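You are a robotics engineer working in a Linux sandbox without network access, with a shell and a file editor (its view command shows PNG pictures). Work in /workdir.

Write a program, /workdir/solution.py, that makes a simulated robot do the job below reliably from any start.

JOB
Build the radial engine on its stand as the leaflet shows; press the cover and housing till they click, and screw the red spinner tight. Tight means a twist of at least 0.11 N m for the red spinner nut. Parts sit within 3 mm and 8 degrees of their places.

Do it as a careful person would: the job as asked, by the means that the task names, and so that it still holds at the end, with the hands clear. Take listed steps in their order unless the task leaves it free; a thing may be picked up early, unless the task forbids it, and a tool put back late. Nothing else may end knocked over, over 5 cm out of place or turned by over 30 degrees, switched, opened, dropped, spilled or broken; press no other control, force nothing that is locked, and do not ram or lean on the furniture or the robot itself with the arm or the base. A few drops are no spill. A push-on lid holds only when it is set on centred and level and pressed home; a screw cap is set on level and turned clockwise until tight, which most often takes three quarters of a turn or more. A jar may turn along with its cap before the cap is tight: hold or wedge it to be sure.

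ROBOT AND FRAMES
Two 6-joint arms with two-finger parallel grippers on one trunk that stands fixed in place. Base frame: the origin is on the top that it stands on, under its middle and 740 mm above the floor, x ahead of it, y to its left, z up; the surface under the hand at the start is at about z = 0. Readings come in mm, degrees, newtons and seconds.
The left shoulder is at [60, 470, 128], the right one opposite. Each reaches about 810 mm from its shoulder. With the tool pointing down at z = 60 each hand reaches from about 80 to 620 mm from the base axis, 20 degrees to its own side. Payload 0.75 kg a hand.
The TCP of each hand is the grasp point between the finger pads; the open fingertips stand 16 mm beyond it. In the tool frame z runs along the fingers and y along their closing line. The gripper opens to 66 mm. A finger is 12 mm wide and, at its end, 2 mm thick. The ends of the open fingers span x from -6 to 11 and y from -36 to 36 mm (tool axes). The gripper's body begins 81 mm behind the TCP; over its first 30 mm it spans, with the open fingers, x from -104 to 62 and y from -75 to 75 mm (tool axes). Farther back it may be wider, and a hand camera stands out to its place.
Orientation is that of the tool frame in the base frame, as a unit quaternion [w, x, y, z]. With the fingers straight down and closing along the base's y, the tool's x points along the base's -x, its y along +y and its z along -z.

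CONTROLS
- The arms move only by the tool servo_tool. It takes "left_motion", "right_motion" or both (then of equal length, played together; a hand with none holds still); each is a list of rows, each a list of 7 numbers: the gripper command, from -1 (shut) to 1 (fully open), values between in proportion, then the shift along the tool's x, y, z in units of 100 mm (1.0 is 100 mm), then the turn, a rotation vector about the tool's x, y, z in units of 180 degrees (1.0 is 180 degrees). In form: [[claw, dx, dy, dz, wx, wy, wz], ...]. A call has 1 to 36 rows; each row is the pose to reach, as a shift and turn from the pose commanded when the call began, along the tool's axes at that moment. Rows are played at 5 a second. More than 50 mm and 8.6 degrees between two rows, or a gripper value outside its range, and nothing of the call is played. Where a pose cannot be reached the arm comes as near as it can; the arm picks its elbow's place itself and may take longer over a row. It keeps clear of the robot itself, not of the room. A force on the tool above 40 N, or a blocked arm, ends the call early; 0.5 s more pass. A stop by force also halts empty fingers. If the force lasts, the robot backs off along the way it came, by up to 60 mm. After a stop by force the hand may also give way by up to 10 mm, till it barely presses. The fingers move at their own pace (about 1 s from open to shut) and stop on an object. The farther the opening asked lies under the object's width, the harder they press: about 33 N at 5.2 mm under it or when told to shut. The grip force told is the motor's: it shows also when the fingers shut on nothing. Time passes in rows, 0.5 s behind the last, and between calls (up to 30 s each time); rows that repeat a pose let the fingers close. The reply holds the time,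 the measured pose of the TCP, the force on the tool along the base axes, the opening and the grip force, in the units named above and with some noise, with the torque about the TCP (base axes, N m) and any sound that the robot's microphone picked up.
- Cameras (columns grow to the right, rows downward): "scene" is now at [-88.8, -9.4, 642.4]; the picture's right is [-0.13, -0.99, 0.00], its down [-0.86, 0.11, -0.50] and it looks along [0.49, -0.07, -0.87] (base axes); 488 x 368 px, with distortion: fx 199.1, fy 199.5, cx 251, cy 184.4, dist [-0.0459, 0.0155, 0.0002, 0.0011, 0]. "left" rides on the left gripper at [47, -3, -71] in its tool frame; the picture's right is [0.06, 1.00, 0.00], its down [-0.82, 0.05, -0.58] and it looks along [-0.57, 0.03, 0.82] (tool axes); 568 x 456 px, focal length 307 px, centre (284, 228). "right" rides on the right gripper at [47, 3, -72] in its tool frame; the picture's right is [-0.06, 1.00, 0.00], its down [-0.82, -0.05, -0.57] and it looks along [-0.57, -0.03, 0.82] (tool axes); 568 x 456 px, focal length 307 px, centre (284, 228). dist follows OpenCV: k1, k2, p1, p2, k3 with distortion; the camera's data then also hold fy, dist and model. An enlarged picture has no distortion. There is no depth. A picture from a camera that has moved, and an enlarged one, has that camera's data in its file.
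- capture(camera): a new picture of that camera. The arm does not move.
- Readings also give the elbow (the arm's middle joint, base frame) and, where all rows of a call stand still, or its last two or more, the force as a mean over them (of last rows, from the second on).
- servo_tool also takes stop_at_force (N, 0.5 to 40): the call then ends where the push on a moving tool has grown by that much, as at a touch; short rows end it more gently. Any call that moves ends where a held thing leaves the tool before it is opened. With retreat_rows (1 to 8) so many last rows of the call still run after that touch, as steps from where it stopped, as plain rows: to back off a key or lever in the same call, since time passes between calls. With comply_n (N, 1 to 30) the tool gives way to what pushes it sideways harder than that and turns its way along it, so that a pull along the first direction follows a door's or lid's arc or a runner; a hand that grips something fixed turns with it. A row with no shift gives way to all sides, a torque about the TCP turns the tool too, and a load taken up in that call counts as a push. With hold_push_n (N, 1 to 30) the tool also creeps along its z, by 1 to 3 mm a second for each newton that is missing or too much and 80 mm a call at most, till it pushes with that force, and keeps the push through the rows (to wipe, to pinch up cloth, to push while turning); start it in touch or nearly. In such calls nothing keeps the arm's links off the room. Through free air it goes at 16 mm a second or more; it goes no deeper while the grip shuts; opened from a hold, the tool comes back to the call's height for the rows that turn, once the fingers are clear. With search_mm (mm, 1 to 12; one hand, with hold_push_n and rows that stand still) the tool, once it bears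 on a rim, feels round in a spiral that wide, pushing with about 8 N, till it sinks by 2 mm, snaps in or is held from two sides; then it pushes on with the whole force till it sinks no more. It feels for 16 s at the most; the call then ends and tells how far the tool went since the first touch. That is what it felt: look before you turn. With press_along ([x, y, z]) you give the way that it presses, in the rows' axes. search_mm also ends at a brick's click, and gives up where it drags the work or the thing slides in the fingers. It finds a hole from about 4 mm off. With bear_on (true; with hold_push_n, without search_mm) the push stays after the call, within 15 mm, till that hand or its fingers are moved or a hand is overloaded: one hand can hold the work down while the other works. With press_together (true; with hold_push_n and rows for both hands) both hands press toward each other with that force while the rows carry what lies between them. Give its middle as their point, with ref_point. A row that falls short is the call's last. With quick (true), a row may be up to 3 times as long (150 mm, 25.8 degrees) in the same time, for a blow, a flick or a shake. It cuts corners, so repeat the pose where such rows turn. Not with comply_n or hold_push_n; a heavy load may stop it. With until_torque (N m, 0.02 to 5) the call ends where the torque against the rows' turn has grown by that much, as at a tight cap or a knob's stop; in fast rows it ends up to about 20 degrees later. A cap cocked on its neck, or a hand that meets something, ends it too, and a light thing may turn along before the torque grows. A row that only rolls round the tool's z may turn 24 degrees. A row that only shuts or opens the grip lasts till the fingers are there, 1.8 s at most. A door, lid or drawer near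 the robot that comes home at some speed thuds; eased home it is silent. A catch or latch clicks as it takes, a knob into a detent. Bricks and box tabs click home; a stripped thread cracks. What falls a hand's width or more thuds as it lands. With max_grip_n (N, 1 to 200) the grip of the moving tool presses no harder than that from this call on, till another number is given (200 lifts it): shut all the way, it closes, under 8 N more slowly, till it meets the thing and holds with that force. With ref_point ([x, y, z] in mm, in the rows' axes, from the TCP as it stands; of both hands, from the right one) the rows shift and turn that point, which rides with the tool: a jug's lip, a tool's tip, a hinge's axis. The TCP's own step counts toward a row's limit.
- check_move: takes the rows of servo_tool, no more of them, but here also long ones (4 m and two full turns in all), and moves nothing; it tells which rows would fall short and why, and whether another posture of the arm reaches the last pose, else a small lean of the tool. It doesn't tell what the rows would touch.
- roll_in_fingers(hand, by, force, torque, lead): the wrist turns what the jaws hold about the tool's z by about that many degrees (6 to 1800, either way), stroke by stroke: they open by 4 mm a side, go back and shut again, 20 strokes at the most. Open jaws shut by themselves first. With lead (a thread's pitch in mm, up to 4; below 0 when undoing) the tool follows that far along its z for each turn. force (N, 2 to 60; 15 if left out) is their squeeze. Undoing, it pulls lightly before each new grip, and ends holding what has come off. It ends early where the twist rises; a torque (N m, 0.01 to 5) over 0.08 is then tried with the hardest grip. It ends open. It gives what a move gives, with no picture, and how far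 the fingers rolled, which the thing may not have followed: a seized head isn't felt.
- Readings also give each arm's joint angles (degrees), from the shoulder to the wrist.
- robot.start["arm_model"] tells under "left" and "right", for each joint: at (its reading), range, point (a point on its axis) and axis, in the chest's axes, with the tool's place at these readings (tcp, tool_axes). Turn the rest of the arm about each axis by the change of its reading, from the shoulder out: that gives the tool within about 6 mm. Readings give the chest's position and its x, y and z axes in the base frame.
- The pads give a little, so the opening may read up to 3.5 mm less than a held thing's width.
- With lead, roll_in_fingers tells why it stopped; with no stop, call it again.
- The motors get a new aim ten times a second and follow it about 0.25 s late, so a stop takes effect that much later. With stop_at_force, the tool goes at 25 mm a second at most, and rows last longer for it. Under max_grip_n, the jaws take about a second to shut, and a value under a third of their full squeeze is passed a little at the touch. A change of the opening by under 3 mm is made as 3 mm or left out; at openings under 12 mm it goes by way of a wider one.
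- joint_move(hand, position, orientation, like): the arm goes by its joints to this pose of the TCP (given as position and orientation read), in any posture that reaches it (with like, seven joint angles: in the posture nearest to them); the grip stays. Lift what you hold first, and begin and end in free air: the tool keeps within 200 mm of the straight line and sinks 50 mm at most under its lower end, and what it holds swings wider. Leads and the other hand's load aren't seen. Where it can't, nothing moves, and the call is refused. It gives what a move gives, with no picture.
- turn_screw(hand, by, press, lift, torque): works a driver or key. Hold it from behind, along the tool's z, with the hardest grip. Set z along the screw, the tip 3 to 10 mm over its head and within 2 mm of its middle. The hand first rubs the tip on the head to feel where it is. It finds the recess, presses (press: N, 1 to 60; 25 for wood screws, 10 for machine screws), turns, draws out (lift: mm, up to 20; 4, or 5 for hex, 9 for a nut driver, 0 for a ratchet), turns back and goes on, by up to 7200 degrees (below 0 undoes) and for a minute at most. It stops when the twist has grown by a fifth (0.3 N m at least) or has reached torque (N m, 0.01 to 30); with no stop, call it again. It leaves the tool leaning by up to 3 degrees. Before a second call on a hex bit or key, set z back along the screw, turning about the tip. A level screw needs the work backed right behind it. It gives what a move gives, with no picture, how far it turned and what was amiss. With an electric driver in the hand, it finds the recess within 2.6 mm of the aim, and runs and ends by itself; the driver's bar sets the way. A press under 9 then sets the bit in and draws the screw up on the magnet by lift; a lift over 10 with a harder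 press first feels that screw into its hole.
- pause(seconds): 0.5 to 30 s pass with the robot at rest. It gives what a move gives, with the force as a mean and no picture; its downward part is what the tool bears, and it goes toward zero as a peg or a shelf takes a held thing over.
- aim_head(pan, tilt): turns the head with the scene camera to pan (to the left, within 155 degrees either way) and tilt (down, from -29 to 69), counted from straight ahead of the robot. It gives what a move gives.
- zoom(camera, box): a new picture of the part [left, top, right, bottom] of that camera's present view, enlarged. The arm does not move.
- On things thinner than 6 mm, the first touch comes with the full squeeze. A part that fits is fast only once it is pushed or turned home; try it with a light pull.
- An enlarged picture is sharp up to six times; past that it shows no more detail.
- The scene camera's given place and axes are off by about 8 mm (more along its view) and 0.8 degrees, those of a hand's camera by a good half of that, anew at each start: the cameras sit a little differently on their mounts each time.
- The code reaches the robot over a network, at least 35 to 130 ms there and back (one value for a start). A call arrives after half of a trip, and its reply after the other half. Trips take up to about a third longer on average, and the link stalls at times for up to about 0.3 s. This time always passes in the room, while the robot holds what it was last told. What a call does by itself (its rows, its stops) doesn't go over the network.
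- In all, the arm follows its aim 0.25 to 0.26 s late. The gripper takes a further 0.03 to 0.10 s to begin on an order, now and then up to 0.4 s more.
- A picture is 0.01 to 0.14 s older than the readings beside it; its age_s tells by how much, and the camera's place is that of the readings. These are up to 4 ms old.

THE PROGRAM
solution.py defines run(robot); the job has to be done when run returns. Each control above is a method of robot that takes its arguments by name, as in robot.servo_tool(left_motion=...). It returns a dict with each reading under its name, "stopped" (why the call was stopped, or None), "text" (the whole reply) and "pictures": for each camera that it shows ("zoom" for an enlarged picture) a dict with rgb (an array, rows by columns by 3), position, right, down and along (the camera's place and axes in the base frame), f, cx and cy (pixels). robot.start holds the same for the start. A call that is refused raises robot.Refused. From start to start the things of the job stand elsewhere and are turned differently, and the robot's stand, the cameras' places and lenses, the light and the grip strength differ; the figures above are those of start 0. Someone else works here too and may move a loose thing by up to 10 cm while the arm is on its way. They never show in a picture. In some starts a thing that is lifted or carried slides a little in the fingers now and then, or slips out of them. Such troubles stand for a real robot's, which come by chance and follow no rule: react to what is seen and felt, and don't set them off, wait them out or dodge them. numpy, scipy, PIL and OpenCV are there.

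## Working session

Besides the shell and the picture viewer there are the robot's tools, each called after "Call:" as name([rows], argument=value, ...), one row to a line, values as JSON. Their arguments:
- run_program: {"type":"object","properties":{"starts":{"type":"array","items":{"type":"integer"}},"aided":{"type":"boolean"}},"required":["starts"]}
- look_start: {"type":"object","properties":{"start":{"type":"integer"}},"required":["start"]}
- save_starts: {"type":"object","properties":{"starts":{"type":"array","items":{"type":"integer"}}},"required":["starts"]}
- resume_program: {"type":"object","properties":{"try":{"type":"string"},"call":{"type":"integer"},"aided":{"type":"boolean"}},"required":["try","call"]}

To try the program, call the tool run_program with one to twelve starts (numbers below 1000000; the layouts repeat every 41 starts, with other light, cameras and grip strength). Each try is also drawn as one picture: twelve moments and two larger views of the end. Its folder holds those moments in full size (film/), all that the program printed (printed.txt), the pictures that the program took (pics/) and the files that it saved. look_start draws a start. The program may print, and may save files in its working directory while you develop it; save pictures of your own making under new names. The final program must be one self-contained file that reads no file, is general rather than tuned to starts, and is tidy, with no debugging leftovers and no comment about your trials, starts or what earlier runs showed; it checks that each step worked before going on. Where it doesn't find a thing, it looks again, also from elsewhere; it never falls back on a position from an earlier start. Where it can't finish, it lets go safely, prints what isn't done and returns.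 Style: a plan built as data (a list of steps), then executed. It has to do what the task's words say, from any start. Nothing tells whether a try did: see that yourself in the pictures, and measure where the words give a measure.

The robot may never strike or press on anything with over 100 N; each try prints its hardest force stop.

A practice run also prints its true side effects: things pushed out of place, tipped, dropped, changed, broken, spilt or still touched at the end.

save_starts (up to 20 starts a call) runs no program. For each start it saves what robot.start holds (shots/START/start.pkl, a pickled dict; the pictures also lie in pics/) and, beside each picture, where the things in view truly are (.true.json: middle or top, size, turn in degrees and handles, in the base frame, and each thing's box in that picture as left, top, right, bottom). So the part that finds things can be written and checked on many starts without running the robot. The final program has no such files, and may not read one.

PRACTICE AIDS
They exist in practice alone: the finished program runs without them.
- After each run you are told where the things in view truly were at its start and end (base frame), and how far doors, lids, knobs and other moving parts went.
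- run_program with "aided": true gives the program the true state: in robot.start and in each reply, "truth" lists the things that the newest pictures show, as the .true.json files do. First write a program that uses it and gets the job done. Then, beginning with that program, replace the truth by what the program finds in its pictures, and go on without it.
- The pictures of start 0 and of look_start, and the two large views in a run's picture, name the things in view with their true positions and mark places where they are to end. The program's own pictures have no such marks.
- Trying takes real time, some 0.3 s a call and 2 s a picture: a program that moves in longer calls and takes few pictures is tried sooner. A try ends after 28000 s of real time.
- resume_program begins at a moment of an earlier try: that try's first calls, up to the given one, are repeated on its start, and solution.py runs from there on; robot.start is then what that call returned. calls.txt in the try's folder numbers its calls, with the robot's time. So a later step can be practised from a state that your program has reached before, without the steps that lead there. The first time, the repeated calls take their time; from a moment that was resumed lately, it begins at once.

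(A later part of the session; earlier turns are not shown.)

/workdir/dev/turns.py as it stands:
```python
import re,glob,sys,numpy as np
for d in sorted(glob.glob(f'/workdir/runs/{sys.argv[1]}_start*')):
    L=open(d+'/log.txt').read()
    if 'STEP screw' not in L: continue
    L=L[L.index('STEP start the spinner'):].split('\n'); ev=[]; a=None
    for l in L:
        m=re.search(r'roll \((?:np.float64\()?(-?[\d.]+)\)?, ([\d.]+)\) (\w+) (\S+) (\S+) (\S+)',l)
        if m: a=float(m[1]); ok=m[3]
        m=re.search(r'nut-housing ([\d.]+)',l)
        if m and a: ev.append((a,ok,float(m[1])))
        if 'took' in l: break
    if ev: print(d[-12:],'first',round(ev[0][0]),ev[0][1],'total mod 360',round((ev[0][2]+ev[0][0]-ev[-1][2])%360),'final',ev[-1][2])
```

Call:
run_program(starts=[293,299,291,292,297,300,302,303,305,306,328,336], aided=true)

```text
start 293: the program ran to its end; ended at 1079 s after 826 calls; force stops 0; side effects: none; picture: runs/048_start293/film.png
truly, at the start (base frame, mm): finned cylinder middle [501.0, 333.0, 18.0], turned -122.0 degrees; finned cylinder middle [359.0, 426.0, 18.0], turned -48.0 degrees; finned cylinder middle [463.0, 183.0, 18.0], turned -84.0 degrees; finned cylinder middle [358.0, 298.0, 18.0], turned 119.0 degrees; finned cylinder middle [489.0, 453.0, 16.0], turned 138.0 degrees; finned cylinder middle [394.0, 181.0, 18.0], turned 2.0 degrees; finned cylinder middle [280.0, 429.0, 18.0], turned 101.0 degrees; planet gear middle [485.0, 76.0, 12.0], turned -135.0 degrees; planet gear middle [524.0, -275.0, 10.0], turned -116.0 degrees; planet gear middle [315.0, -301.0, 12.0], turned -63.0 degrees; planet gear middle [463.0, -419.0, 10.0], turned 70.0 degrees; wooden propeller middle [236.0, -181.0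, 12.0], turned 21.0 degrees; crankcase cover middle [440.0, -166.0, 18.0], turned 39.0 degrees; blue gear housing middle [412.0, -311.0, 37.0], turned 149.0 degrees; red spinner nut middle [203.0, 128.0, 21.0], turned 106.0 degrees; engine stand middle [372.0, 15.0, 40.0], turned -90.0 degrees
truly, at the end (base frame, mm): finned cylinder middle [411.0, -32.0, 58.0], turned -52.0 degrees; finned cylinder middle [317.0, -10.0, 58.0], turned -155.0 degrees; finned cylinder middle [435.0, 16.0, 58.0], turned 0.0 degrees; finned cylinder middle [360.0, 77.0, 58.0], turned 103.0 degrees; finned cylinder middle [412.0, 65.0, 58.0], turned 51.0 degrees; finned cylinder middle [317.0, 44.0, 58.0], turned 154.0 degrees; finned cylinder middle [359.0, -44.0, 58.0], turned -103.0 degrees; wooden propeller middle [372.0, 16.0, 127.0], turned -93.0 degrees; crankcase cover middle [373.0, 17.0, 80.0], turned 87.0 degrees; blue gear housing middle [373.0, 17.0, 110.0], turned 136.0 degrees; red spinner nut middle [373.0, 17.0, 150.0], turned -110.0 degrees; putty pack middle [309.0, -655.0, 14.0], turned -90.0 degrees; grass pack middle [241.0, -655.0, 12.0], turned -91.0 degrees; red tray middle [300.0, 665.0, 14.0], turned -90.0 degrees; pigment set middle [171.0, -668.0, 17.0], turned -92.0 degrees; address label middle [330.0, -810.0, 75.0], turned -90.0 degrees
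[793] The spinner took 0.16 N m.
[826] The engine is built.
[826] end t 1079.0 real 2227

start 299: the program ran to its end; ended at 1026 s after 820 calls; force stops 0; side effects: none; picture: runs/048_start299/film.png
truly, at the start (base frame, mm): finned cylinder middle [442.0, 267.0, 18.0], turned -16.0 degrees; finned cylinder middle [504.0, 378.0, 18.0], turned -173.0 degrees; finned cylinder middle [457.0, 159.0, 18.0], turned -60.0 degrees; finned cylinder middle [324.0, 457.0, 13.0], turned 2.0 degrees; finned cylinder middle [404.0, 331.0, 18.0], turned 18.0 degrees; finned cylinder middle [330.0, 212.0, 18.0], turned -136.0 degrees; finned cylinder middle [243.0, 91.0, 18.0], turned -103.0 degrees; planet gear middle [317.0, -118.0, 12.0], turned 44.0 degrees; planet gear middle [360.0, -378.0, 12.0], turned 38.0 degrees; planet gear middle [415.0, -422.0, 9.0], turned 69.0 degrees; planet gear middle [417.0, -382.0, 12.0], turned -83.0 degrees; wooden propeller middle [197.0, -255.0, 12.0], turned -116.0 degrees; crankcase cover middle [463.0, -149.0, 18.0], turned 78.0 degrees; blue gear housing middle [429.0, -272.0, 37.0], turned -104.0 degrees; red spinner nut middle [230.0, -59.0, 21.0], turned 25.0 degrees; engine stand middle [372.0, 15.0, 40.0], turned -90.0 degrees
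truly, at the end (base frame, mm): finned cylinder middle [318.0, 44.0, 58.0], turned 154.0 degrees; finned cylinder middle [411.0, -33.0, 58.0], turned -52.0 degrees; finned cylinder middle [360.0, 77.0, 58.0], turned 102.0 degrees; finned cylinder middle [412.0, 65.0, 58.0], turned 51.0 degrees; finned cylinder middle [359.0, -44.0, 58.0], turned -103.0 degrees; finned cylinder middle [317.0, -10.0, 58.0], turned -155.0 degrees; wooden propeller middle [374.0, 16.0, 127.0], turned 91.0 degrees; crankcase cover middle [373.0, 16.0, 80.0], turned 177.0 degrees; blue gear housing middle [374.0, 16.0, 110.0], turned -144.0 degrees; red spinner nut middle [374.0, 16.0, 150.0], turned -157.0 degrees; grass pack middle [241.0, -655.0, 12.0], turned -91.0 degrees; putty pack middle [309.0, -655.0, 14.0], turned -90.0 degrees; pigment set middle [171.0, -668.0, 17.0], turned -92.0 degrees; red tray middle [300.0, 665.0, 14.0], turned -90.0 degrees; address label middle [330.0, -810.0, 75.0], turned -90.0 degrees; wheel set middle [100.0, -668.0, 15.0], turned -90.0 degrees
[513] Trouble: the right arm stopped on its way.
[513] failed: set the housing on
[785] The spinner took 0.30 N m.
[820] The engine is built.
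[820] end t 1026.1 real 2153

start 291: the program ran to its end; ended at 1056 s after 844 calls; force stops 0; side effects: none; picture: runs/048_start291/film.png
truly, at the start (base frame, mm): finned cylinder middle [538.0, 364.0, 16.0], turned 163.0 degrees; finned cylinder middle [508.0, 436.0, 17.0], turned 108.0 degrees; finned cylinder middle [413.0, 204.0, 18.0], turned -142.0 degrees; finned cylinder middle [382.0, 363.0, 18.0], turned -166.0 degrees; finned cylinder middle [331.0, 286.0, 18.0], turned -18.0 degrees; finned cylinder middle [341.0, 172.0, 18.0], turned 73.0 degrees; finned cylinder middle [243.0, 363.0, 18.0], turned 142.0 degrees; planet gear middle [344.0, -107.0, 12.0], turned -44.0 degrees; planet gear middle [485.0, -283.0, 12.0], turned -130.0 degrees; planet gear middle [381.0, -337.0, 12.0], turned 159.0 degrees; planet gear middle [343.0, -394.0, 12.0], turned -96.0 degrees; wooden propeller middle [244.0, -371.0, 12.0], turned 84.0 degrees; crankcase cover middle [445.0, -190.0, 18.0], turned -90.0 degrees; blue gear housing middle [499.0, -369.0, 37.0], turned -123.0 degrees; red spinner nut middle [213.0, 264.0, 21.0], turned -16.0 degrees; engine stand middle [372.0, 15.0, 40.0], turned -90.0 degrees
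truly, at the end (base frame, mm): finned cylinder middle [326.0, -20.0, 58.0], turned -155.0 degrees; finned cylinder middle [444.0, 7.0, 58.0], turned 0.0 degrees; finned cylinder middle [421.0, -41.0, 58.0], turned -51.0 degrees; finned cylinder middle [369.0, 68.0, 58.0], turned 102.0 degrees; finned cylinder middle [420.0, 56.0, 58.0], turned 52.0 degrees; finned cylinder middle [326.0, 34.0, 58.0], turned 154.0 degrees; finned cylinder middle [368.0, -53.0, 58.0], turned -103.0 degrees; wooden propeller middle [384.0, 6.0, 127.0], turned 89.0 degrees; crankcase cover middle [382.0, 7.0, 80.0], turned -2.0 degrees; blue gear housing middle [383.0, 7.0, 110.0], turned 176.0 degrees; red spinner nut middle [383.0, 7.0, 150.0], turned 142.0 degrees; grass pack middle [241.0, -655.0, 12.0], turned -91.0 degrees; putty pack middle [309.0, -655.0, 14.0], turned -90.0 degrees; pigment set middle [171.0, -668.0, 17.0], turned -92.0 degrees; red tray middle [300.0, 665.0, 14.0], turned -90.0 degrees; address label middle [330.0, -810.0, 75.0], turned -90.0 degrees
[744] Trouble: a catch has come open.
[744] failed: screw the spinner tight
[809] The spinner took 0.13 N m.
[844] The engine is built.
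[844] end t 1056.2 real 2198

start 292: the program ran to its end; ended at 1036 s after 767 calls; force stops 0; side effects: none; picture: runs/048_start292/film.png
truly, at the start (base frame, mm): finned cylinder middle [456.0, 349.0, 18.0], turned 71.0 degrees; finned cylinder middle [318.0, 259.0, 18.0], turned -85.0 degrees; finned cylinder middle [483.0, 205.0, 18.0], turned 122.0 degrees; finned cylinder middle [376.0, 274.0, 18.0], turned 112.0 degrees; finned cylinder middle [524.0, 356.0, 17.0], turned -129.0 degrees; finned cylinder middle [415.0, 173.0, 18.0], turned -90.0 degrees; finned cylinder middle [303.0, 415.0, 18.0], turned -24.0 degrees; planet gear middle [379.0, 141.0, 12.0], turned 167.0 degrees; planet gear middle [326.0, -255.0, 12.0], turned -136.0 degrees; planet gear middle [448.0, -272.0, 12.0], turned 160.0 degrees; wooden propeller middle [242.0, -64.0, 12.0], turned -85.0 degrees; crankcase cover middle [367.0, -157.0, 18.0], turned -47.0 degrees; red spinner nut middle [132.0, 72.0, 16.0], turned -69.0 degrees; engine stand middle [372.0, 15.0, 40.0], turned -90.0 degrees; cream work board middle [355.0, 15.0, 3.0], turned -90.0 degrees; radial engine leaflet middle [634.0, 10.0, 133.0], turned -89.0 degrees
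truly, at the end (base frame, mm): finned cylinder middle [434.0, 15.0, 58.0], turned 0.0 degrees; finned cylinder middle [316.0, 42.0, 58.0], turned 154.0 degrees; finned cylinder middle [316.0, -11.0, 58.0], turned -154.0 degrees; finned cylinder middle [410.0, -33.0, 58.0], turned -52.0 degrees; finned cylinder middle [358.0, 76.0, 58.0], turned 102.0 degrees; finned cylinder middle [358.0, -45.0, 58.0], turned -102.0 degrees; finned cylinder middle [411.0, 63.0, 58.0], turned 51.0 degrees; wooden propeller middle [371.0, 15.0, 127.0], turned -93.0 degrees; crankcase cover middle [372.0, 15.0, 80.0], turned 178.0 degrees; blue gear housing middle [372.0, 15.0, 110.0], turned 110.0 degrees; red spinner nut middle [372.0, 15.0, 150.0], turned 69.0 degrees; grass pack middle [241.0, -655.0, 12.0], turned -91.0 degrees; putty pack middle [309.0, -655.0, 14.0], turned -90.0 degrees; red tray middle [300.0, 665.0, 14.0], turned -90.0 degrees; pigment set middle [171.0, -668.0, 17.0], turned -92.0 degrees; address label middle [330.0, -810.0, 75.0], turned -90.0 degrees
[734] The spinner took 0.16 N m.
[767] The engine is built.
[767] end t 1036.3 real 2070

start 297: the program ran to its end; ended at 1100 s after 836 calls; force stops 0; side effects: none; picture: runs/048_start297/film.png
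truly, at the start (base frame, mm): finned cylinder middle [465.0, 292.0, 18.0], turned 180.0 degrees; finned cylinder middle [504.0, 421.0, 18.0], turned -43.0 degrees; finned cylinder middle [496.0, 206.0, 18.0], turned 93.0 degrees; finned cylinder middle [428.0, 383.0, 18.0], turned 139.0 degrees; finned cylinder middle [326.0, 243.0, 18.0], turned -115.0 degrees; finned cylinder middle [402.0, 180.0, 18.0], turned 74.0 degrees; finned cylinder middle [199.0, 148.0, 18.0], turned -151.0 degrees; planet gear middle [460.0, -109.0, 12.0], turned 86.0 degrees; planet gear middle [312.0, -402.0, 12.0], turned 112.0 degrees; planet gear middle [452.0, -401.0, 12.0], turned 127.0 degrees; planet gear middle [527.0, -262.0, 9.0], turned -157.0 degrees; wooden propeller middle [227.0, -374.0, 12.0], turned -107.0 degrees; crankcase cover middle [445.0, -190.0, 18.0], turned -90.0 degrees; blue gear housing middle [340.0, -239.0, 37.0], turned 86.0 degrees; red spinner nut middle [225.0, 383.0, 21.0], turned 86.0 degrees; engine stand middle [372.0, 15.0, 40.0], turned -90.0 degrees
truly, at the end (base frame, mm): finned cylinder middle [359.0, 73.0, 58.0], turned 102.0 degrees; finned cylinder middle [358.0, -47.0, 58.0], turned -102.0 degrees; finned cylinder middle [411.0, 61.0, 58.0], turned 51.0 degrees; finned cylinder middle [410.0, -36.0, 58.0], turned -52.0 degrees; finned cylinder middle [316.0, -13.0, 58.0], turned -155.0 degrees; finned cylinder middle [317.0, 41.0, 58.0], turned 153.0 degrees; wooden propeller middle [372.0, 13.0, 127.0], turned -87.0 degrees; crankcase cover middle [372.0, 13.0, 80.0], turned -3.0 degrees; blue gear housing middle [372.0, 13.0, 110.0], turned 81.0 degrees; red spinner nut middle [372.0, 13.0, 150.0], turned -139.0 degrees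; grass pack middle [241.0, -655.0, 12.0], turned -91.0 degrees; putty pack middle [309.0, -655.0, 14.0], turned -90.0 degrees; pigment set middle [171.0, -668.0, 17.0], turned -92.0 degrees; red tray middle [300.0, 665.0, 14.0], turned -90.0 degrees; address label middle [330.0, -810.0, 75.0], turned -90.0 degrees; wheel set middle [100.0, -668.0, 15.0], turned -90.0 degrees
[785] The spinner took 0.21 N m.
[836] The engine is built.
[836] end t 1099.8 real 2228

start 300: the program ran to its end; ended at 1039 s after 796 calls; force stops 0; side effects: none; picture: runs/048_start300/film.png
truly, at the start (base frame, mm): finned cylinder middle [447.0, 347.0, 18.0], turned -93.0 degrees; finned cylinder middle [507.0, 321.0, 18.0], turned 82.0 degrees; finned cylinder middle [365.0, -128.0, 18.0], turned -102.0 degrees; finned cylinder middle [387.0, 454.0, 15.0], turned 0.0 degrees; finned cylinder middle [327.0, 300.0, 18.0], turned -26.0 degrees; finned cylinder middle [383.0, 159.0, 18.0], turned 65.0 degrees; finned cylinder middle [277.0, 417.0, 18.0], turned -146.0 degrees; planet gear middle [493.0, -31.0, 12.0], turned 63.0 degrees; planet gear middle [314.0, -201.0, 12.0], turned 8.0 degrees; planet gear middle [476.0, -402.0, 12.0], turned 51.0 degrees; planet gear middle [462.0, -350.0, 12.0], turned -4.0 degrees; wooden propeller middle [181.0, -259.0, 10.0], turned 84.0 degrees; crankcase cover middle [445.0, -190.0, 18.0], turned -90.0 degrees; blue gear housing middle [377.0, -428.0, 35.0], turned 18.0 degrees; red spinner nut middle [230.0, -89.0, 21.0], turned -76.0 degrees; engine stand middle [372.0, 15.0, 40.0], turned -90.0 degrees
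truly, at the end (base frame, mm): finned cylinder middle [433.0, 16.0, 58.0], turned 0.0 degrees; finned cylinder middle [315.0, -11.0, 58.0], turned -155.0 degrees; finned cylinder middle [357.0, -44.0, 58.0], turned -103.0 degrees; finned cylinder middle [410.0, 65.0, 58.0], turned 51.0 degrees; finned cylinder middle [357.0, 76.0, 58.0], turned 103.0 degrees; finned cylinder middle [315.0, 43.0, 58.0], turned 154.0 degrees; finned cylinder middle [410.0, -32.0, 58.0], turned -51.0 degrees; wooden propeller middle [372.0, 16.0, 127.0], turned 91.0 degrees; crankcase cover middle [371.0, 16.0, 80.0], turned -2.0 degrees; blue gear housing middle [371.0, 16.0, 110.0], turned -2.0 degrees; red spinner nut middle [371.0, 16.0, 150.0], turned 86.0 degrees; putty pack middle [309.0, -655.0, 14.0], turned -90.0 degrees; grass pack middle [241.0, -655.0, 12.0], turned -91.0 degrees; red tray middle [300.0, 665.0, 14.0], turned -90.0 degrees; pigment set middle [171.0, -668.0, 17.0], turned -92.0 degrees; address label middle [330.0, -810.0, 75.0], turned -90.0 degrees
[55] Trouble: the cylinder is not where it was.
[55] failed: fit cylinder 1
[777] The spinner took 0.14 N m.
[796] The engine is built.
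[796] end t 1039.1 real 2217

start 302: the program ran to its end; ended at 997 s after 801 calls; force stops 0; side effects: none; picture: runs/048_start302/film.png
truly, at the start (base frame, mm): finned cylinder middle [380.0, 371.0, 18.0], turned 45.0 degrees; finned cylinder middle [331.0, 308.0, 18.0], turned -5.0 degrees; finned cylinder middle [484.0, 198.0, 18.0], turned 175.0 degrees; finned cylinder middle [513.0, 385.0, 17.0], turned 167.0 degrees; finned cylinder middle [330.0, 253.0, 18.0], turned 92.0 degrees; finned cylinder middle [349.0, 169.0, 18.0], turned 92.0 degrees; finned cylinder middle [210.0, 98.0, 18.0], turned 107.0 degrees; planet gear middle [334.0, -99.0, 12.0], turned 119.0 degrees; planet gear middle [349.0, -284.0, 12.0], turned -126.0 degrees; planet gear middle [403.0, -320.0, 12.0], turned 159.0 degrees; planet gear middle [447.0, -400.0, 12.0], turned -23.0 degrees; wooden propeller middle [193.0, -260.0, 12.0], turned -20.0 degrees; crankcase cover middle [435.0, -170.0, 18.0], turned 119.0 degrees; blue gear housing middle [336.0, -425.0, 36.0], turned -81.0 degrees; red spinner nut middle [157.0, 95.0, 16.0], turned -105.0 degrees; engine stand middle [372.0, 15.0, 40.0], turned -90.0 degrees
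truly, at the end (base frame, mm): finned cylinder middle [318.0, -9.0, 58.0], turned -154.0 degrees; finned cylinder middle [412.0, -32.0, 58.0], turned -52.0 degrees; finned cylinder middle [413.0, 66.0, 58.0], turned 51.0 degrees; finned cylinder middle [318.0, 45.0, 58.0], turned 154.0 degrees; finned cylinder middle [435.0, 17.0, 58.0], turned 0.0 degrees; finned cylinder middle [360.0, 78.0, 58.0], turned 103.0 degrees; finned cylinder middle [360.0, -43.0, 58.0], turned -103.0 degrees; wooden propeller middle [373.0, 18.0, 127.0], turned -88.0 degrees; crankcase cover middle [373.0, 18.0, 80.0], turned 88.0 degrees; blue gear housing middle [373.0, 18.0, 110.0], turned -140.0 degrees; red spinner nut middle [373.0, 18.0, 150.0], turned 36.0 degrees; putty pack middle [309.0, -655.0, 14.0], turned -90.0 degrees; grass pack middle [241.0, -655.0, 12.0], turned -91.0 degrees; red tray middle [300.0, 665.0, 14.0], turned -90.0 degrees; pigment set middle [171.0, -668.0, 17.0], turned -92.0 degrees; address label middle [330.0, -810.0, 75.0], turned -90.0 degrees
[764] The spinner took 0.21 N m.
[801] The engine is built.
[801] end t 996.9 real 2051

start 303: the program ran to its end; ended at 1018 s after 790 calls; force stops 0; side effects: none; picture: runs/048_start303/film.png
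truly, at the start (base frame, mm): finned cylinder middle [362.0, 439.0, 18.0], turned -177.0 degrees; finned cylinder middle [493.0, 392.0, 18.0], turned -104.0 degrees; finned cylinder middle [423.0, 177.0, 18.0], turned 8.0 degrees; finned cylinder middle [475.0, 268.0, 18.0], turned 94.0 degrees; finned cylinder middle [322.0, 360.0, 18.0], turned -110.0 degrees; finned cylinder middle [347.0, 151.0, 18.0], turned -126.0 degrees; finned cylinder middle [239.0, 378.0, 18.0], turned -69.0 degrees; planet gear middle [351.0, -202.0, 12.0], turned -12.0 degrees; planet gear middle [313.0, -266.0, 12.0], turned 147.0 degrees; planet gear middle [527.0, -282.0, 9.0], turned -49.0 degrees; planet gear middle [398.0, -249.0, 12.0], turned -85.0 degrees; wooden propeller middle [186.0, -189.0, 11.0], turned -87.0 degrees; crankcase cover middle [434.0, -145.0, 18.0], turned 19.0 degrees; blue gear housing middle [440.0, -409.0, 37.0], turned 124.0 degrees; red spinner nut middle [116.0, 236.0, 16.0], turned -146.0 degrees; engine stand middle [372.0, 15.0, 40.0], turned -90.0 degrees
truly, at the end (base frame, mm): finned cylinder middle [359.0, -44.0, 58.0], turned -103.0 degrees; finned cylinder middle [411.0, -33.0, 58.0], turned -52.0 degrees; finned cylinder middle [317.0, -10.0, 58.0], turned -155.0 degrees; finned cylinder middle [318.0, 43.0, 58.0], turned 154.0 degrees; finned cylinder middle [360.0, 76.0, 58.0], turned 102.0 degrees; finned cylinder middle [413.0, 64.0, 58.0], turned 51.0 degrees; wooden propeller middle [374.0, 16.0, 127.0], turned -89.0 degrees; crankcase cover middle [373.0, 16.0, 80.0], turned 87.0 degrees; blue gear housing middle [373.0, 16.0, 110.0], turned 137.0 degrees; red spinner nut middle [373.0, 16.0, 150.0], turned 23.0 degrees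; grass pack middle [241.0, -655.0, 12.0], turned -91.0 degrees; putty pack middle [309.0, -655.0, 14.0], turned -90.0 degrees; pigment set middle [171.0, -668.0, 17.0], turned -92.0 degrees; red tray middle [300.0, 665.0, 14.0], turned -90.0 degrees; address label middle [330.0, -810.0, 75.0], turned -90.0 degrees; yellow towel middle [84.0, 706.0, 18.0], its own corners [[8.0, 628.0, 1.0], [72.0, 654.0, 1.0], [112.0, 684.0, 48.0], [-12.0, 703.0, 1.0]], 21% lying open
[753] The spinner took 0.14 N m.
[790] The engine is built.
[790] end t 1017.8 real 2085

start 305: the program ran to its end; ended at 1057 s after 825 calls; force stops 0; side effects: none; picture: runs/048_start305/film.png
truly, at the start (base frame, mm): finned cylinder middle [520.0, 266.0, 17.0], turned -47.0 degrees; finned cylinder middle [512.0, 425.0, 18.0], turned 87.0 degrees; finned cylinder middle [487.0, -11.0, 18.0], turned -79.0 degrees; finned cylinder middle [398.0, 275.0, 18.0], turned -29.0 degrees; finned cylinder middle [443.0, 354.0, 18.0], turned 43.0 degrees; finned cylinder middle [417.0, 209.0, 18.0], turned -14.0 degrees; finned cylinder middle [218.0, 399.0, 18.0], turned 129.0 degrees; planet gear middle [363.0, -98.0, 12.0], turned 86.0 degrees; planet gear middle [527.0, -275.0, 9.0], turned -155.0 degrees; planet gear middle [371.0, -392.0, 12.0], turned -100.0 degrees; planet gear middle [526.0, -376.0, 10.0], turned 24.0 degrees; wooden propeller middle [247.0, -334.0, 12.0], turned 71.0 degrees; crankcase cover middle [440.0, -204.0, 18.0], turned 13.0 degrees; blue gear housing middle [445.0, -320.0, 37.0], turned -90.0 degrees; red spinner nut middle [253.0, 14.0, 21.0], turned 19.0 degrees; engine stand middle [372.0, 15.0, 40.0], turned -90.0 degrees
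truly, at the end (base frame, mm): finned cylinder middle [434.0, 14.0, 58.0], turned -1.0 degrees; finned cylinder middle [359.0, -45.0, 58.0], turned -102.0 degrees; finned cylinder middle [411.0, -34.0, 58.0], turned -52.0 degrees; finned cylinder middle [317.0, 43.0, 58.0], turned 154.0 degrees; finned cylinder middle [412.0, 63.0, 58.0], turned 50.0 degrees; finned cylinder middle [359.0, 76.0, 58.0], turned 102.0 degrees; finned cylinder middle [317.0, -11.0, 58.0], turned -155.0 degrees; wooden propeller middle [373.0, 16.0, 127.0], turned 92.0 degrees; crankcase cover middle [372.0, 15.0, 80.0], turned 88.0 degrees; blue gear housing middle [372.0, 15.0, 110.0], turned -26.0 degrees; red spinner nut middle [372.0, 15.0, 150.0], turned -172.0 degrees; putty pack middle [309.0, -655.0, 14.0], turned -90.0 degrees; grass pack middle [241.0, -655.0, 12.0], turned -91.0 degrees; red tray middle [300.0, 665.0, 14.0], turned -90.0 degrees; pigment set middle [171.0, -668.0, 17.0], turned -92.0 degrees; address label middle [330.0, -810.0, 75.0], turned -90.0 degrees
[464] Trouble: no hand gets at the gear.
[464] failed: fit gear 4
[486] Trouble: the gear is not where it was.
[486] failed: fit gear 4
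[790] The spinner took 0.30 N m.
[825] The engine is built.
[825] end t 1056.5 real 2104

start 306: the program ran to its end; ended at 1075 s after 854 calls; force stops 0; side effects: none; picture: runs/048_start306/film.png
truly, at the start (base frame, mm): finned cylinder middle [422.0, 458.0, 16.0], turned -99.0 degrees; finned cylinder middle [499.0, 358.0, 18.0], turned 139.0 degrees; finned cylinder middle [454.0, 157.0, 18.0], turned 91.0 degrees; finned cylinder middle [535.0, 436.0, 16.0], turned -178.0 degrees; finned cylinder middle [317.0, 308.0, 18.0], turned -22.0 degrees; finned cylinder middle [343.0, 221.0, 18.0], turned 158.0 degrees; finned cylinder middle [263.0, 420.0, 18.0], turned 162.0 degrees; planet gear middle [495.0, 87.0, 12.0], turned 95.0 degrees; planet gear middle [531.0, -300.0, 7.0], turned 139.0 degrees; planet gear middle [472.0, -295.0, 12.0], turned -159.0 degrees; planet gear middle [370.0, -376.0, 12.0], turned 8.0 degrees; wooden propeller middle [181.0, -253.0, 11.0], turned 1.0 degrees; crankcase cover middle [445.0, -190.0, 18.0], turned -90.0 degrees; blue gear housing middle [494.0, -385.0, 37.0], turned 53.0 degrees; red spinner nut middle [299.0, -110.0, 21.0], turned -148.0 degrees; putty pack middle [309.0, -655.0, 14.0], turned -90.0 degrees
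truly, at the end (base frame, mm): finned cylinder middle [411.0, 64.0, 58.0], turned 51.0 degrees; finned cylinder middle [410.0, -33.0, 58.0], turned -52.0 degrees; finned cylinder middle [316.0, 43.0, 58.0], turned 154.0 degrees; finned cylinder middle [358.0, -45.0, 58.0], turned -103.0 degrees; finned cylinder middle [316.0, -11.0, 58.0], turned -155.0 degrees; finned cylinder middle [358.0, 76.0, 58.0], turned 102.0 degrees; wooden propeller middle [371.0, 16.0, 127.0], turned -88.0 degrees; crankcase cover middle [371.0, 16.0, 80.0], turned -2.0 degrees; blue gear housing middle [371.0, 16.0, 110.0], turned 70.0 degrees; red spinner nut middle [371.0, 16.0, 150.0], turned -28.0 degrees; grass pack middle [241.0, -655.0, 12.0], turned -91.0 degrees; putty pack middle [309.0, -655.0, 14.0], turned -90.0 degrees; pigment set middle [171.0, -668.0, 17.0], turned -92.0 degrees; red tray middle [300.0, 665.0, 14.0], turned -90.0 degrees; address label middle [330.0, -810.0, 75.0], turned -90.0 degrees; wheel set middle [100.0, -668.0, 15.0], turned -90.0 degrees
[659] put down spinner [243.56  22.23   5.     0.     0.     0.22]
[815] The spinner took 0.17 N m.
[854] The engine is built.
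[854] end t 1075.3 real 2109

start 328: the program ran to its end; ended at 1129 s after 841 calls; force stops 0; side effects: none; picture: runs/048_start328/film.png
truly, at the start (base frame, mm): finned cylinder middle [412.0, 372.0, 18.0], turned -38.0 degrees; finned cylinder middle [519.0, 304.0, 17.0], turned 137.0 degrees; finned cylinder middle [423.0, 230.0, 18.0], turned 6.0 degrees; finned cylinder middle [315.0, 415.0, 18.0], turned -14.0 degrees; finned cylinder middle [310.0, 301.0, 18.0], turned -84.0 degrees; finned cylinder middle [320.0, 209.0, 18.0], turned 93.0 degrees; finned cylinder middle [225.0, 386.0, 18.0], turned -36.0 degrees; planet gear middle [331.0, -182.0, 12.0], turned -91.0 degrees; planet gear middle [477.0, -252.0, 12.0], turned -108.0 degrees; wooden propeller middle [171.0, -311.0, 9.0], turned -166.0 degrees; crankcase cover middle [434.0, -141.0, 18.0], turned -2.0 degrees; blue gear housing middle [482.0, -351.0, 37.0], turned 112.0 degrees; red spinner nut middle [256.0, -90.0, 21.0], turned 94.0 degrees; engine stand middle [372.0, 15.0, 40.0], turned -90.0 degrees; cream work board middle [355.0, 15.0, 3.0], turned -90.0 degrees; radial engine leaflet middle [630.0, 15.0, 133.0], turned -90.0 degrees
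truly, at the end (base frame, mm): finned cylinder middle [359.0, 76.0, 58.0], turned 102.0 degrees; finned cylinder middle [412.0, 63.0, 58.0], turned 51.0 degrees; finned cylinder middle [411.0, -34.0, 58.0], turned -52.0 degrees; finned cylinder middle [317.0, 42.0, 58.0], turned 154.0 degrees; finned cylinder middle [434.0, 14.0, 58.0], turned -1.0 degrees; finned cylinder middle [358.0, -46.0, 58.0], turned -103.0 degrees; finned cylinder middle [316.0, -12.0, 58.0], turned -155.0 degrees; wooden propeller middle [373.0, 14.0, 127.0], turned 90.0 degrees; crankcase cover middle [372.0, 15.0, 80.0], turned 87.0 degrees; blue gear housing middle [372.0, 15.0, 110.0], turned 5.0 degrees; red spinner nut middle [372.0, 15.0, 150.0], turned -103.0 degrees; grass pack middle [241.0, -655.0, 12.0], turned -91.0 degrees; putty pack middle [309.0, -655.0, 14.0], turned -90.0 degrees; pigment set middle [171.0, -668.0, 17.0], turned -92.0 degrees; red tray middle [300.0, 665.0, 14.0], turned -90.0 degrees; address label middle [330.0, -810.0, 75.0], turned -90.0 degrees
[527] Trouble: the right arm stopped on its way.
[527] failed: set the housing on
[652] put down spinner [250.91  20.42   5.     0.     0.    19.36]
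[806] The spinner took 0.17 N m.
[841] The engine is built.
[841] end t 1128.8 real 2204

start 336: the program ran to its end; ended at 1157 s after 854 calls; force stops 0; side effects: none; picture: runs/048_start336/film.png
truly, at the start (base frame, mm): finned cylinder middle [493.0, 461.0, 16.0], turned -66.0 degrees; finned cylinder middle [315.0, 293.0, 18.0], turned 46.0 degrees; finned cylinder middle [448.0, 171.0, 18.0], turned 22.0 degrees; finned cylinder middle [354.0, 420.0, 18.0], turned 25.0 degrees; finned cylinder middle [583.0, 383.0, 13.0], turned -134.0 degrees; finned cylinder middle [497.0, 109.0, 18.0], turned -91.0 degrees; finned cylinder middle [70.0, 174.0, 13.0], turned -131.0 degrees; planet gear middle [330.0, 172.0, 12.0], turned 17.0 degrees; planet gear middle [359.0, -384.0, 12.0], turned -154.0 degrees; planet gear middle [533.0, -244.0, 7.0], turned 73.0 degrees; planet gear middle [312.0, -349.0, 12.0], turned 124.0 degrees; wooden propeller middle [197.0, -212.0, 12.0], turned -58.0 degrees; crankcase cover middle [430.0, -205.0, 18.0], turned -179.0 degrees; blue gear housing middle [455.0, -404.0, 37.0], turned -131.0 degrees; red spinner nut middle [249.0, 105.0, 21.0], turned -154.0 degrees; engine stand middle [372.0, 15.0, 40.0], turned -90.0 degrees
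truly, at the end (base frame, mm): finned cylinder middle [358.0, -45.0, 58.0], turned -103.0 degrees; finned cylinder middle [411.0, 64.0, 58.0], turned 51.0 degrees; finned cylinder middle [316.0, -11.0, 58.0], turned -155.0 degrees; finned cylinder middle [358.0, 76.0, 58.0], turned 103.0 degrees; finned cylinder middle [410.0, -33.0, 58.0], turned -51.0 degrees; finned cylinder middle [316.0, 43.0, 58.0], turned 154.0 degrees; wooden propeller middle [372.0, 16.0, 127.0], turned -88.0 degrees; crankcase cover middle [372.0, 16.0, 80.0], turned -92.0 degrees; blue gear housing middle [372.0, 16.0, 110.0], turned -92.0 degrees; red spinner nut middle [372.0, 16.0, 150.0], turned 16.0 degrees; putty pack middle [309.0, -655.0, 14.0], turned -90.0 degrees; grass pack middle [241.0, -655.0, 12.0], turned -91.0 degrees; red tray middle [300.0, 665.0, 14.0], turned -90.0 degrees; pigment set middle [171.0, -668.0, 17.0], turned -92.0 degrees; address label middle [330.0, -810.0, 75.0], turned -90.0 degrees; label feeder middle [356.0, -810.0, 38.0], turned -90.0 degrees
[208] Trouble: the cylinder has turned in the fingers.
[208] failed: fit cylinder 5
[218] put down cylinder [234.17 -76.22   5.     0.     0.   -60.79]
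[324] Trouble: the cylinder has turned in the fingers.
[324] failed: fit cylinder 7
[334] put down cylinder [232.74 -76.05   5.     0.     0.    -1.04]
[819] The spinner took 0.30 N m.
[854] The engine is built.
[854] end t 1157.0 real 2175
```

```bash
cd /workdir && cp -r src src_048 && python3 dev/turns.py 048 | awk '{print $1,$4,$8}' | paste - - - - ; grep -c 'pop' runs/048_*/log.txt | paste - - - -; echo; awk -F'[][]' '$2>=505 && $2<=540' runs/048_start299/log.txt | grep -v 'true ' | cut -c1-330; echo; awk -F'[][]' '$2>=520 && $2<=550' runs/048_start328/log.txt | grep -v 'true ' | cut -c1-330
```

```text
048_start291 True 72	048_start292 True 73	048_start293 True 72	048_start297 True 72
048_start299 True 74	048_start300 True 73	048_start302 True 72	048_start303 True 73
048_start305 True 71	048_start306 True 73	048_start328 True 72	048_start336 True 75
runs/048_start291/log.txt:1	runs/048_start292/log.txt:0	runs/048_start293/log.txt:0	runs/048_start297/log.txt:1
runs/048_start299/log.txt:1	runs/048_start300/log.txt:0	runs/048_start302/log.txt:0	runs/048_start303/log.txt:0
runs/048_start305/log.txt:0	runs/048_start306/log.txt:0	runs/048_start328/log.txt:0	runs/048_start336/log.txt:0

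[506]    home_in [ 0.54 -0.09 -0.27 -0.32 -0.15 -0.46] [0.6 1.5 2.7]
[508]    grip (0,) 24.4
[512]       see_load housing 0.93
[512]    held [  0.78   0.05  32.14   0.57 -10.03   6.36] 24.4
[513]    servo_tool SAYS ['heard: thud', 'stopped in row 9 (right hand): the held thing left the tool; the commanded pose is now the measured one']
[513] Trouble: the right arm stopped on its way.
[513] failed: set the housing on
[513] STEP unload t 656.6 real 1433
[513] STEP open_hands t 656.6 real 1433
[515]    grip (10.0,) 10.0
[517] STEP find the stand and the parts t 660.4 real 1435
[529]    found all stand [382.2   14.32   0.     0.     0.    -0.42]
[529]        housing [449. -98.   5.   0.   0.   0.]
[529]        propeller [ 208. -255.    5.    0.    0.   64.]
[529]        spinner [242. -60.   5.   0.   0.  -0.]
[529] STEP review t 669.2 real 1445
[529] STEP look for hidden parts t 669.2 real 1445
[529] STEP set the housing on t 669.2 real 1445
[529]   CHOOSE housing [449.23 -98.17   5.     0.     0.     0.09] seat 0 right grasp 90 -10
[532]       locate housing 0.95
[532]   CHOOSE housing [448.8  -98.95   6.61   0.09   0.04  -0.4 ] seat 0 right grasp 90 -10
[536]    home_in [ 0.06  0.05  0.76  0.03 -0.38 -0.26] [1.1 1.8 3.4]
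[538]    grip (0,) 24.3

[520]    home_in [ 0.4  -0.56 -0.35  0.01 -0.04  0.02] [0.1 0.9 2.9]
[522]    grip (0,) 24.4
[526]       see_load housing 0.90
[526]    held [-0.01  0.01 32.83  4.55 -9.29 51.55] 24.4
[527]    servo_tool SAYS ['stopped in row 4 (right hand): the held thing left the tool; the commanded pose is now the measured one']
[527] Trouble: the right arm stopped on its way.
[527] failed: set the housing on
[527] STEP unload t 713.6 real 1492
[527] STEP open_hands t 713.6 real 1492
[529]    grip (10.0,) 10.1
[531] STEP find the stand and the parts t 717.8 real 1494
[543]    found all stand [379.86  21.66   0.     0.     0.    -0.41]
[543]        housing [ 488. -334.    5.    0.    0.   -0.]
[543]        propeller [ 178. -302.    5.    0.    0.   12.]
[543]        spinner [265. -82.   5.   0.   0.   0.]
[543] STEP review t 723.1 real 1503
[543] STEP look for hidden parts t 723.1 real 1503
[543] STEP set the housing on t 723.1 real 1503
[543]   CHOOSE housing [ 488.34 -334.39    5.      0.      0.     -0.02] seat 0 right grasp 90 -10
[546]       locate housing 0.89
[546]   CHOOSE housing [ 487.47 -334.69    5.96    0.14    0.23   -9.71] seat 0 right grasp 90 -10
[548]    home_in [-0.48  0.08  0.19 -0.03  0.2   0.06] [1.2 0.7 3.1]
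[550]    grip (0,) 24.4
```

```bash
cd /workdir && awk -F'[][]' '$2<=16 || $2>=462 && $2<=515' runs/048_start305/log.txt | cut -c1-200; echo; sed -n '/STEP start the spinner/,/took/p' runs/048_start291/log.txt | grep -E 'home_in|held|pop|snap|Trouble|roll \([n0-9][^-]*, (12|3.2|4)\)|push' | cut -c1-140
```

```text
[0] STEP find the stand and the parts t 0.0 real 0
[14]    found all stand [365.65  12.1    0.     0.     0.    -1.43]
[14] STEP calibrate the right arm t 9.9 real 19
[464]       locate gear 0.75
[464] Trouble: no hand gets at the gear.
[464] failed: fit gear 4
[464] STEP unload t 583.3 real 1202
[464] STEP open_hands t 583.3 real 1202
[466]    grip (37.2,) 37.2
[468] STEP find the stand and the parts t 593.9 real 1208
[480]    found all stand [365.9   13.58   0.     0.     0.    -1.46]
[480]        gear [ 510. -278.    5.    0.    0.    0.]
[480]        housing [ 432. -323.    5.    0.    0.   -0.]
[480]        propeller [ 233. -332.    5.    0.    0.   70.]
[480]        spinner [248.  15.   5.   0.   0.  -0.]
[480]        true planet gear [527.0, -275.0, 9.0] [19.0, 18.0, 13.0] -155.0 tilt 21
[480]        true wooden propeller [247.0, -334.0, 12.0] [228.0, 26.0, 14.0] 71.0 tilt 0
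[480]        true blue gear housing [445.0, -320.0, 37.0] [79.0, 79.0, 63.0] -90.0 tilt 0
[480]        true red spinner nut [253.0, 14.0, 21.0] [28.0, 28.0, 31.0] 19.0 tilt 0
[480] STEP review t 599.1 real 1226
[480] STEP look for hidden parts t 599.1 real 1226
[480] STEP fit gear 4 t 599.1 real 1226
[480]   CHOOSE gear [ 510. -278.    5.    0.    0.    0.] seat 0 right grasp 135 18
[483]       locate gear 0.47
[486]       locate gear 0.35
[486] Trouble: the gear is not where it was.
[486] failed: fit gear 4
[486] STEP unload t 618.5 real 1279
[486] STEP open_hands t 618.5 real 1279
[488]    grip (37.2,) 37.2
[490] STEP find the stand and the parts t 623.4 real 1282
[502]    found {'gear': 1} stand [366.61  11.02   0.     0.     0.    -1.44]
[502]        housing [ 432. -326.    5.    0.    0.   -0.]
[502]        propeller [ 234. -335.    5.    0.    0.   70.]
[502]        spinner [248.  13.   5.   0.   0.   0.]
[502]        true planet gear [527.0, -275.0, 9.0] [19.0, 18.0, 13.0] -155.0 tilt 21
[502]        true wooden propeller [247.0, -334.0, 12.0] [228.0, 26.0, 14.0] 71.0 tilt 0
[502]        true blue gear housing [445.0, -320.0, 37.0] [79.0, 79.0, 63.0] -90.0 tilt 0
[502]        true red spinner nut [253.0, 14.0, 21.0] [28.0, 28.0, 31.0] 19.0 tilt 0
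[502] STEP review t 628.9 real 1298
[502] STEP look for hidden parts t 628.9 real 1298
[504]    found all stand [366.61  11.02   0.     0.     0.    -1.44]
[504]        housing [ 432. -326.    5.    0.    0.   -0.]
[504]        propeller [ 234. -335.    5.    0.    0.   70.]
[504]        spinner [248.  13.   5.   0.   0.   0.]
[504]        gear [ 516. -282.    5.    0.    0.   -0.]
[504]        true planet gear [527.0, -275.0, 9.0] [19.0, 18.0, 13.0] -155.0 tilt 21
[504]        true wooden propeller [247.0, -334.0, 12.0] [228.0, 26.0, 14.0] 71.0 tilt 0
[504]        true blue gear housing [445.0, -320.0, 37.0] [79.0, 79.0, 63.0] -90.0 tilt 0
[504]        true red spinner nut [253.0, 14.0, 21.0] [28.0, 28.0, 31.0] 19.0 tilt 0
[504] STEP fit gear 4 t 634.7 real 1302
[504]   CHOOSE gear [ 515.85 -281.64    5.      0.      0.     -0.07] seat 0 right grasp 150 18
[507]       locate gear 0.75
[507]   CHOOSE gear [ 516.01 -279.71    4.67    1.37   20.16    4.54] seat 0 right grasp 0 -26
[510]       locate gear 0.89
[510]   CHOOSE gear [ 515.88 -280.29    5.32    1.3    20.75    4.48] seat 0 right grasp 0 -26
[514]    home_in [ 0.04  0.46  0.1   0.11 -0.43 -0.02] [0.8 1.  2.2]

[595]    home_in [ 0.16  0.58 -0.49  0.11 -0.07 -0.13] [-0.1 -2.3  2.2]
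[597]    home_in [ 0.54  0.08 -0.15  0.06 -0.06 -0.26] [-0.3 -1.6  3.9]
[602]    held [ 5.28  0.56  4.02  0.31 -0.27  4.5 ] 27.0
[610]    home_in [ 0.14  0.27 -0.92  0.21 -0.01 -0.25] [ 0.8 -0.4  3.6]
[612]    held [ 5.26  0.53  4.03  0.33 -0.16  4.31] 27.0
[617]    held [4.77 0.75 4.03 0.16 0.19 7.37] 27.0
[618]    roll (60, 4) True 89.4 0.09 144.7
[633]    home_in [-0.14 -0.12  1.41 -0.23 -0.02 -0.08] [ 4.1 -6.   2.8]
[650]    home_in [ 0.56  0.63 -1.12  0.07  0.31  0.23] [-0.1 -2.4  3. ]
[652]    roll (np.float64(319.88332204307335), 12) True -159.9 0.07 137.7
[663]    home_in [ 0.09 -0.19 -0.44 -0.22 -0.08 -0.13] [ 1.1 -3.2  4.9]
[665]    roll (np.float64(319.61186154099727), 12) True -159.8 0.09 139.9
[676]    home_in [-0.16  0.08 -0.56  0.18  0.27  0.1 ] [ 0.7 -2.   2.5]
[678]    roll (np.float64(320.13651409652255), 12) True -159.5 0.12 138.9
[689]    home_in [ 0.15  0.05  0.84 -0.09 -0.21 -0.08] [-1.6  1.8  1.3]
[691]    roll (np.float64(319.81025827545386), 12) True -159.8 0.08 133.3
[702]    home_in [ 0.25  0.37  0.68  0.16  0.01 -0.19] [-3.3  3.3  0.4]
[704]    roll (np.float64(320.26876472287773), 12) True -159.9 0.15 132.8
[717]    home_in [-0.21  0.12 -0.43 -0.18 -0.01 -0.26] [-0.2 -3.3  4.9]
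[719]    roll (np.float64(229.173410978199), 12) True -68.4 0.24 132.7
[730]    home_in [ 0.52  0.4   0.41  0.08 -0.11 -0.02] [ 0.6 -0.4  3.3]
[732]    push (9,) [386.94   0.88 136.09] [  6.1 -11.5  12.8]
[733]    roll (25, 3.2) True 135.1 0.18 136.0
[735]    roll (25, 3.2) True 110.4 0.23 135.2
[737]    roll (25, 3.2) True 85.0 0.16 133.9
[739]    servo_tool SAYS ['heard: pop, pop']
[739]    roll (25, 3.2) True 60.7 0.5 129.5
[742]    servo_tool SAYS ['heard: snap']
[744] Trouble: a catch has come open.
[764]    joint_move SAYS ['heard: snap']
[772]    home_in [ 4.24  0.92 -7.25 -0.02  0.7  -0.02] [-6.5  8.9 23.8]
[774]    push (10,) [395.5    0.69 131.56] [-8.3  6.2 13.6]
[790]    home_in [ 1.29 -0.55 -0.82  1.83  2.18 -0.03] [ 2.9 -4.7  2.6]
[799]    home_in [ 0.53  0.55 -0.66  0.3   0.65 -0.02] [ 3.4 -3.9  2.1]
[801]    push (9,) [397.51  -4.88 139.5 ] [ 4.7 -6.8 14. ]
[802]    roll (25, 3.2) True 134.6 0.23 136.6
[804]    roll (25, 3.2) True 110.0 0.48 133.4
```

```bash
cd /workdir && grep -l 'left the tool' runs/*/log.txt; for s in 297 299; do echo == $s; grep -B9 -A4 'pop' runs/048_start$s/log.txt | cut -c1-170; done; cat dev/mont.py; rm -f m.png; OMP_NUM_THREADS=1 python3 -c "
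import cv2,numpy as np
cv2.imwrite('m.png',np.vstack([cv2.imread(f'runs/048_start305/d0{n}.jpg') for n in (464,483,486)]))"
```

```text
runs/038_start86/log.txt
runs/041_start170/log.txt
runs/041_start175/log.txt
runs/042_start174/log.txt
runs/042_start212/log.txt
runs/042_start223/log.txt
runs/048_start299/log.txt
runs/048_start303/log.txt
runs/048_start328/log.txt
== 297
[618] STEP start the spinner on its thread t 780.9 real 1593
[618]   CHOOSE spinner [237.78 382.14   5.     0.     0.    -0.  ] seat 0 left grasp 0 0
[623]       locate spinner 0.92
[623]   CHOOSE spinner [237.95 382.18   5.45  -0.03  -0.31   7.02] seat 0 left grasp 0 0
[627]    home_in [ 0.23  0.33 -0.31 -0.1   0.16  0.15] [ 0.7 -0.8  2.5]
[629]    home_in [ 0.12  0.32 -0.04  0.08 -0.03  0.03] [-0.1 -1.4  3.3]
[630]    grip (0,) 26.9
[634]       see_load spinner 0.83
[634]    held [ 4.13 -0.45  2.39  0.12  0.03 -6.72] 26.9
[638]    joint_move SAYS ['heard: pop']
[641]    home_in [-0.59  1.15  0.37 -0.2  -0.06  0.1 ] [-4.2  4.5 -1.3]
[643]       see_load spinner 0.70
[643]    held [ 3.56 -0.4   1.89 -0.41  1.16 -5.68] 25.9
[643]       see_engine stand 0.59
== 299
[651]    held [  5.55  -1.44   2.24  -0.13   0.02 -14.41] 26.2
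[651]       see_engine stand 0.77
[651]    both: stand [383.72  13.36   0.78  -0.11  -0.11  -0.48] rel [  0.36  -0.04  16.67   0.05   0.23 151.23]
[653]    lined up [ 0.12 -0.46  4.93  0.37 -0.27 -0.24]
[654]    sink [8.9] [ 4.7 -8.3 12.6] load z 141.4
[656]       see_load spinner 0.63
[656]    held [  5.56  -1.45   2.13   0.04   0.34 -14.65] 26.2
[656]       see_engine stand 0.78
[656]    both: stand [383.38  14.73   0.43   0.16   0.03  -0.44] rel [  0.03  -0.21   6.32   0.13  -0.17 149.96]
[657]    servo_tool SAYS ['heard: pop, pop']
[657]    roll (60, 4) True 69.7 0.15 142.7
[658]       YAWS {'propeller': (89.0, 127.0), 'cover': (-178.0, 80.0), 'housing': (-138.0, 110.0), 'nut': (-137.0, 156.0)} nut-housing 1.0
[660]    servo_tool SAYS ['heard: snap']
[660]    grip (35.9,) 36.0
import sys
from PIL import Image, ImageDraw
def mont(files, cols, out='m.png', scale=1, rot=0):
    ims=[Image.open(f).convert('RGB') for f in files]
    if rot: ims=[i.rotate(rot) for i in ims]
    w=int(max(i.width for i in ims)*scale); h=int(max(i.height for i in ims)*scale)
    W=Image.new('RGB',(w*cols,h*((len(ims)+cols-1)//cols)))
    for k,(i,f) in enumerate(zip(ims,files)):
        i=i.resize((int(i.width*scale),int(i.height*scale)),Image.LANCZOS)
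        ImageDraw.Draw(i).text((3,3),f.split('/')[-1],fill=(255,0,255))
        W.paste(i,((k%cols)*w,(k//cols)*h))
    W.save(out)
if __name__=='__main__':
    mont(sys.argv[4:],int(sys.argv[2]),sys.argv[1],float(sys.argv[3]))
```

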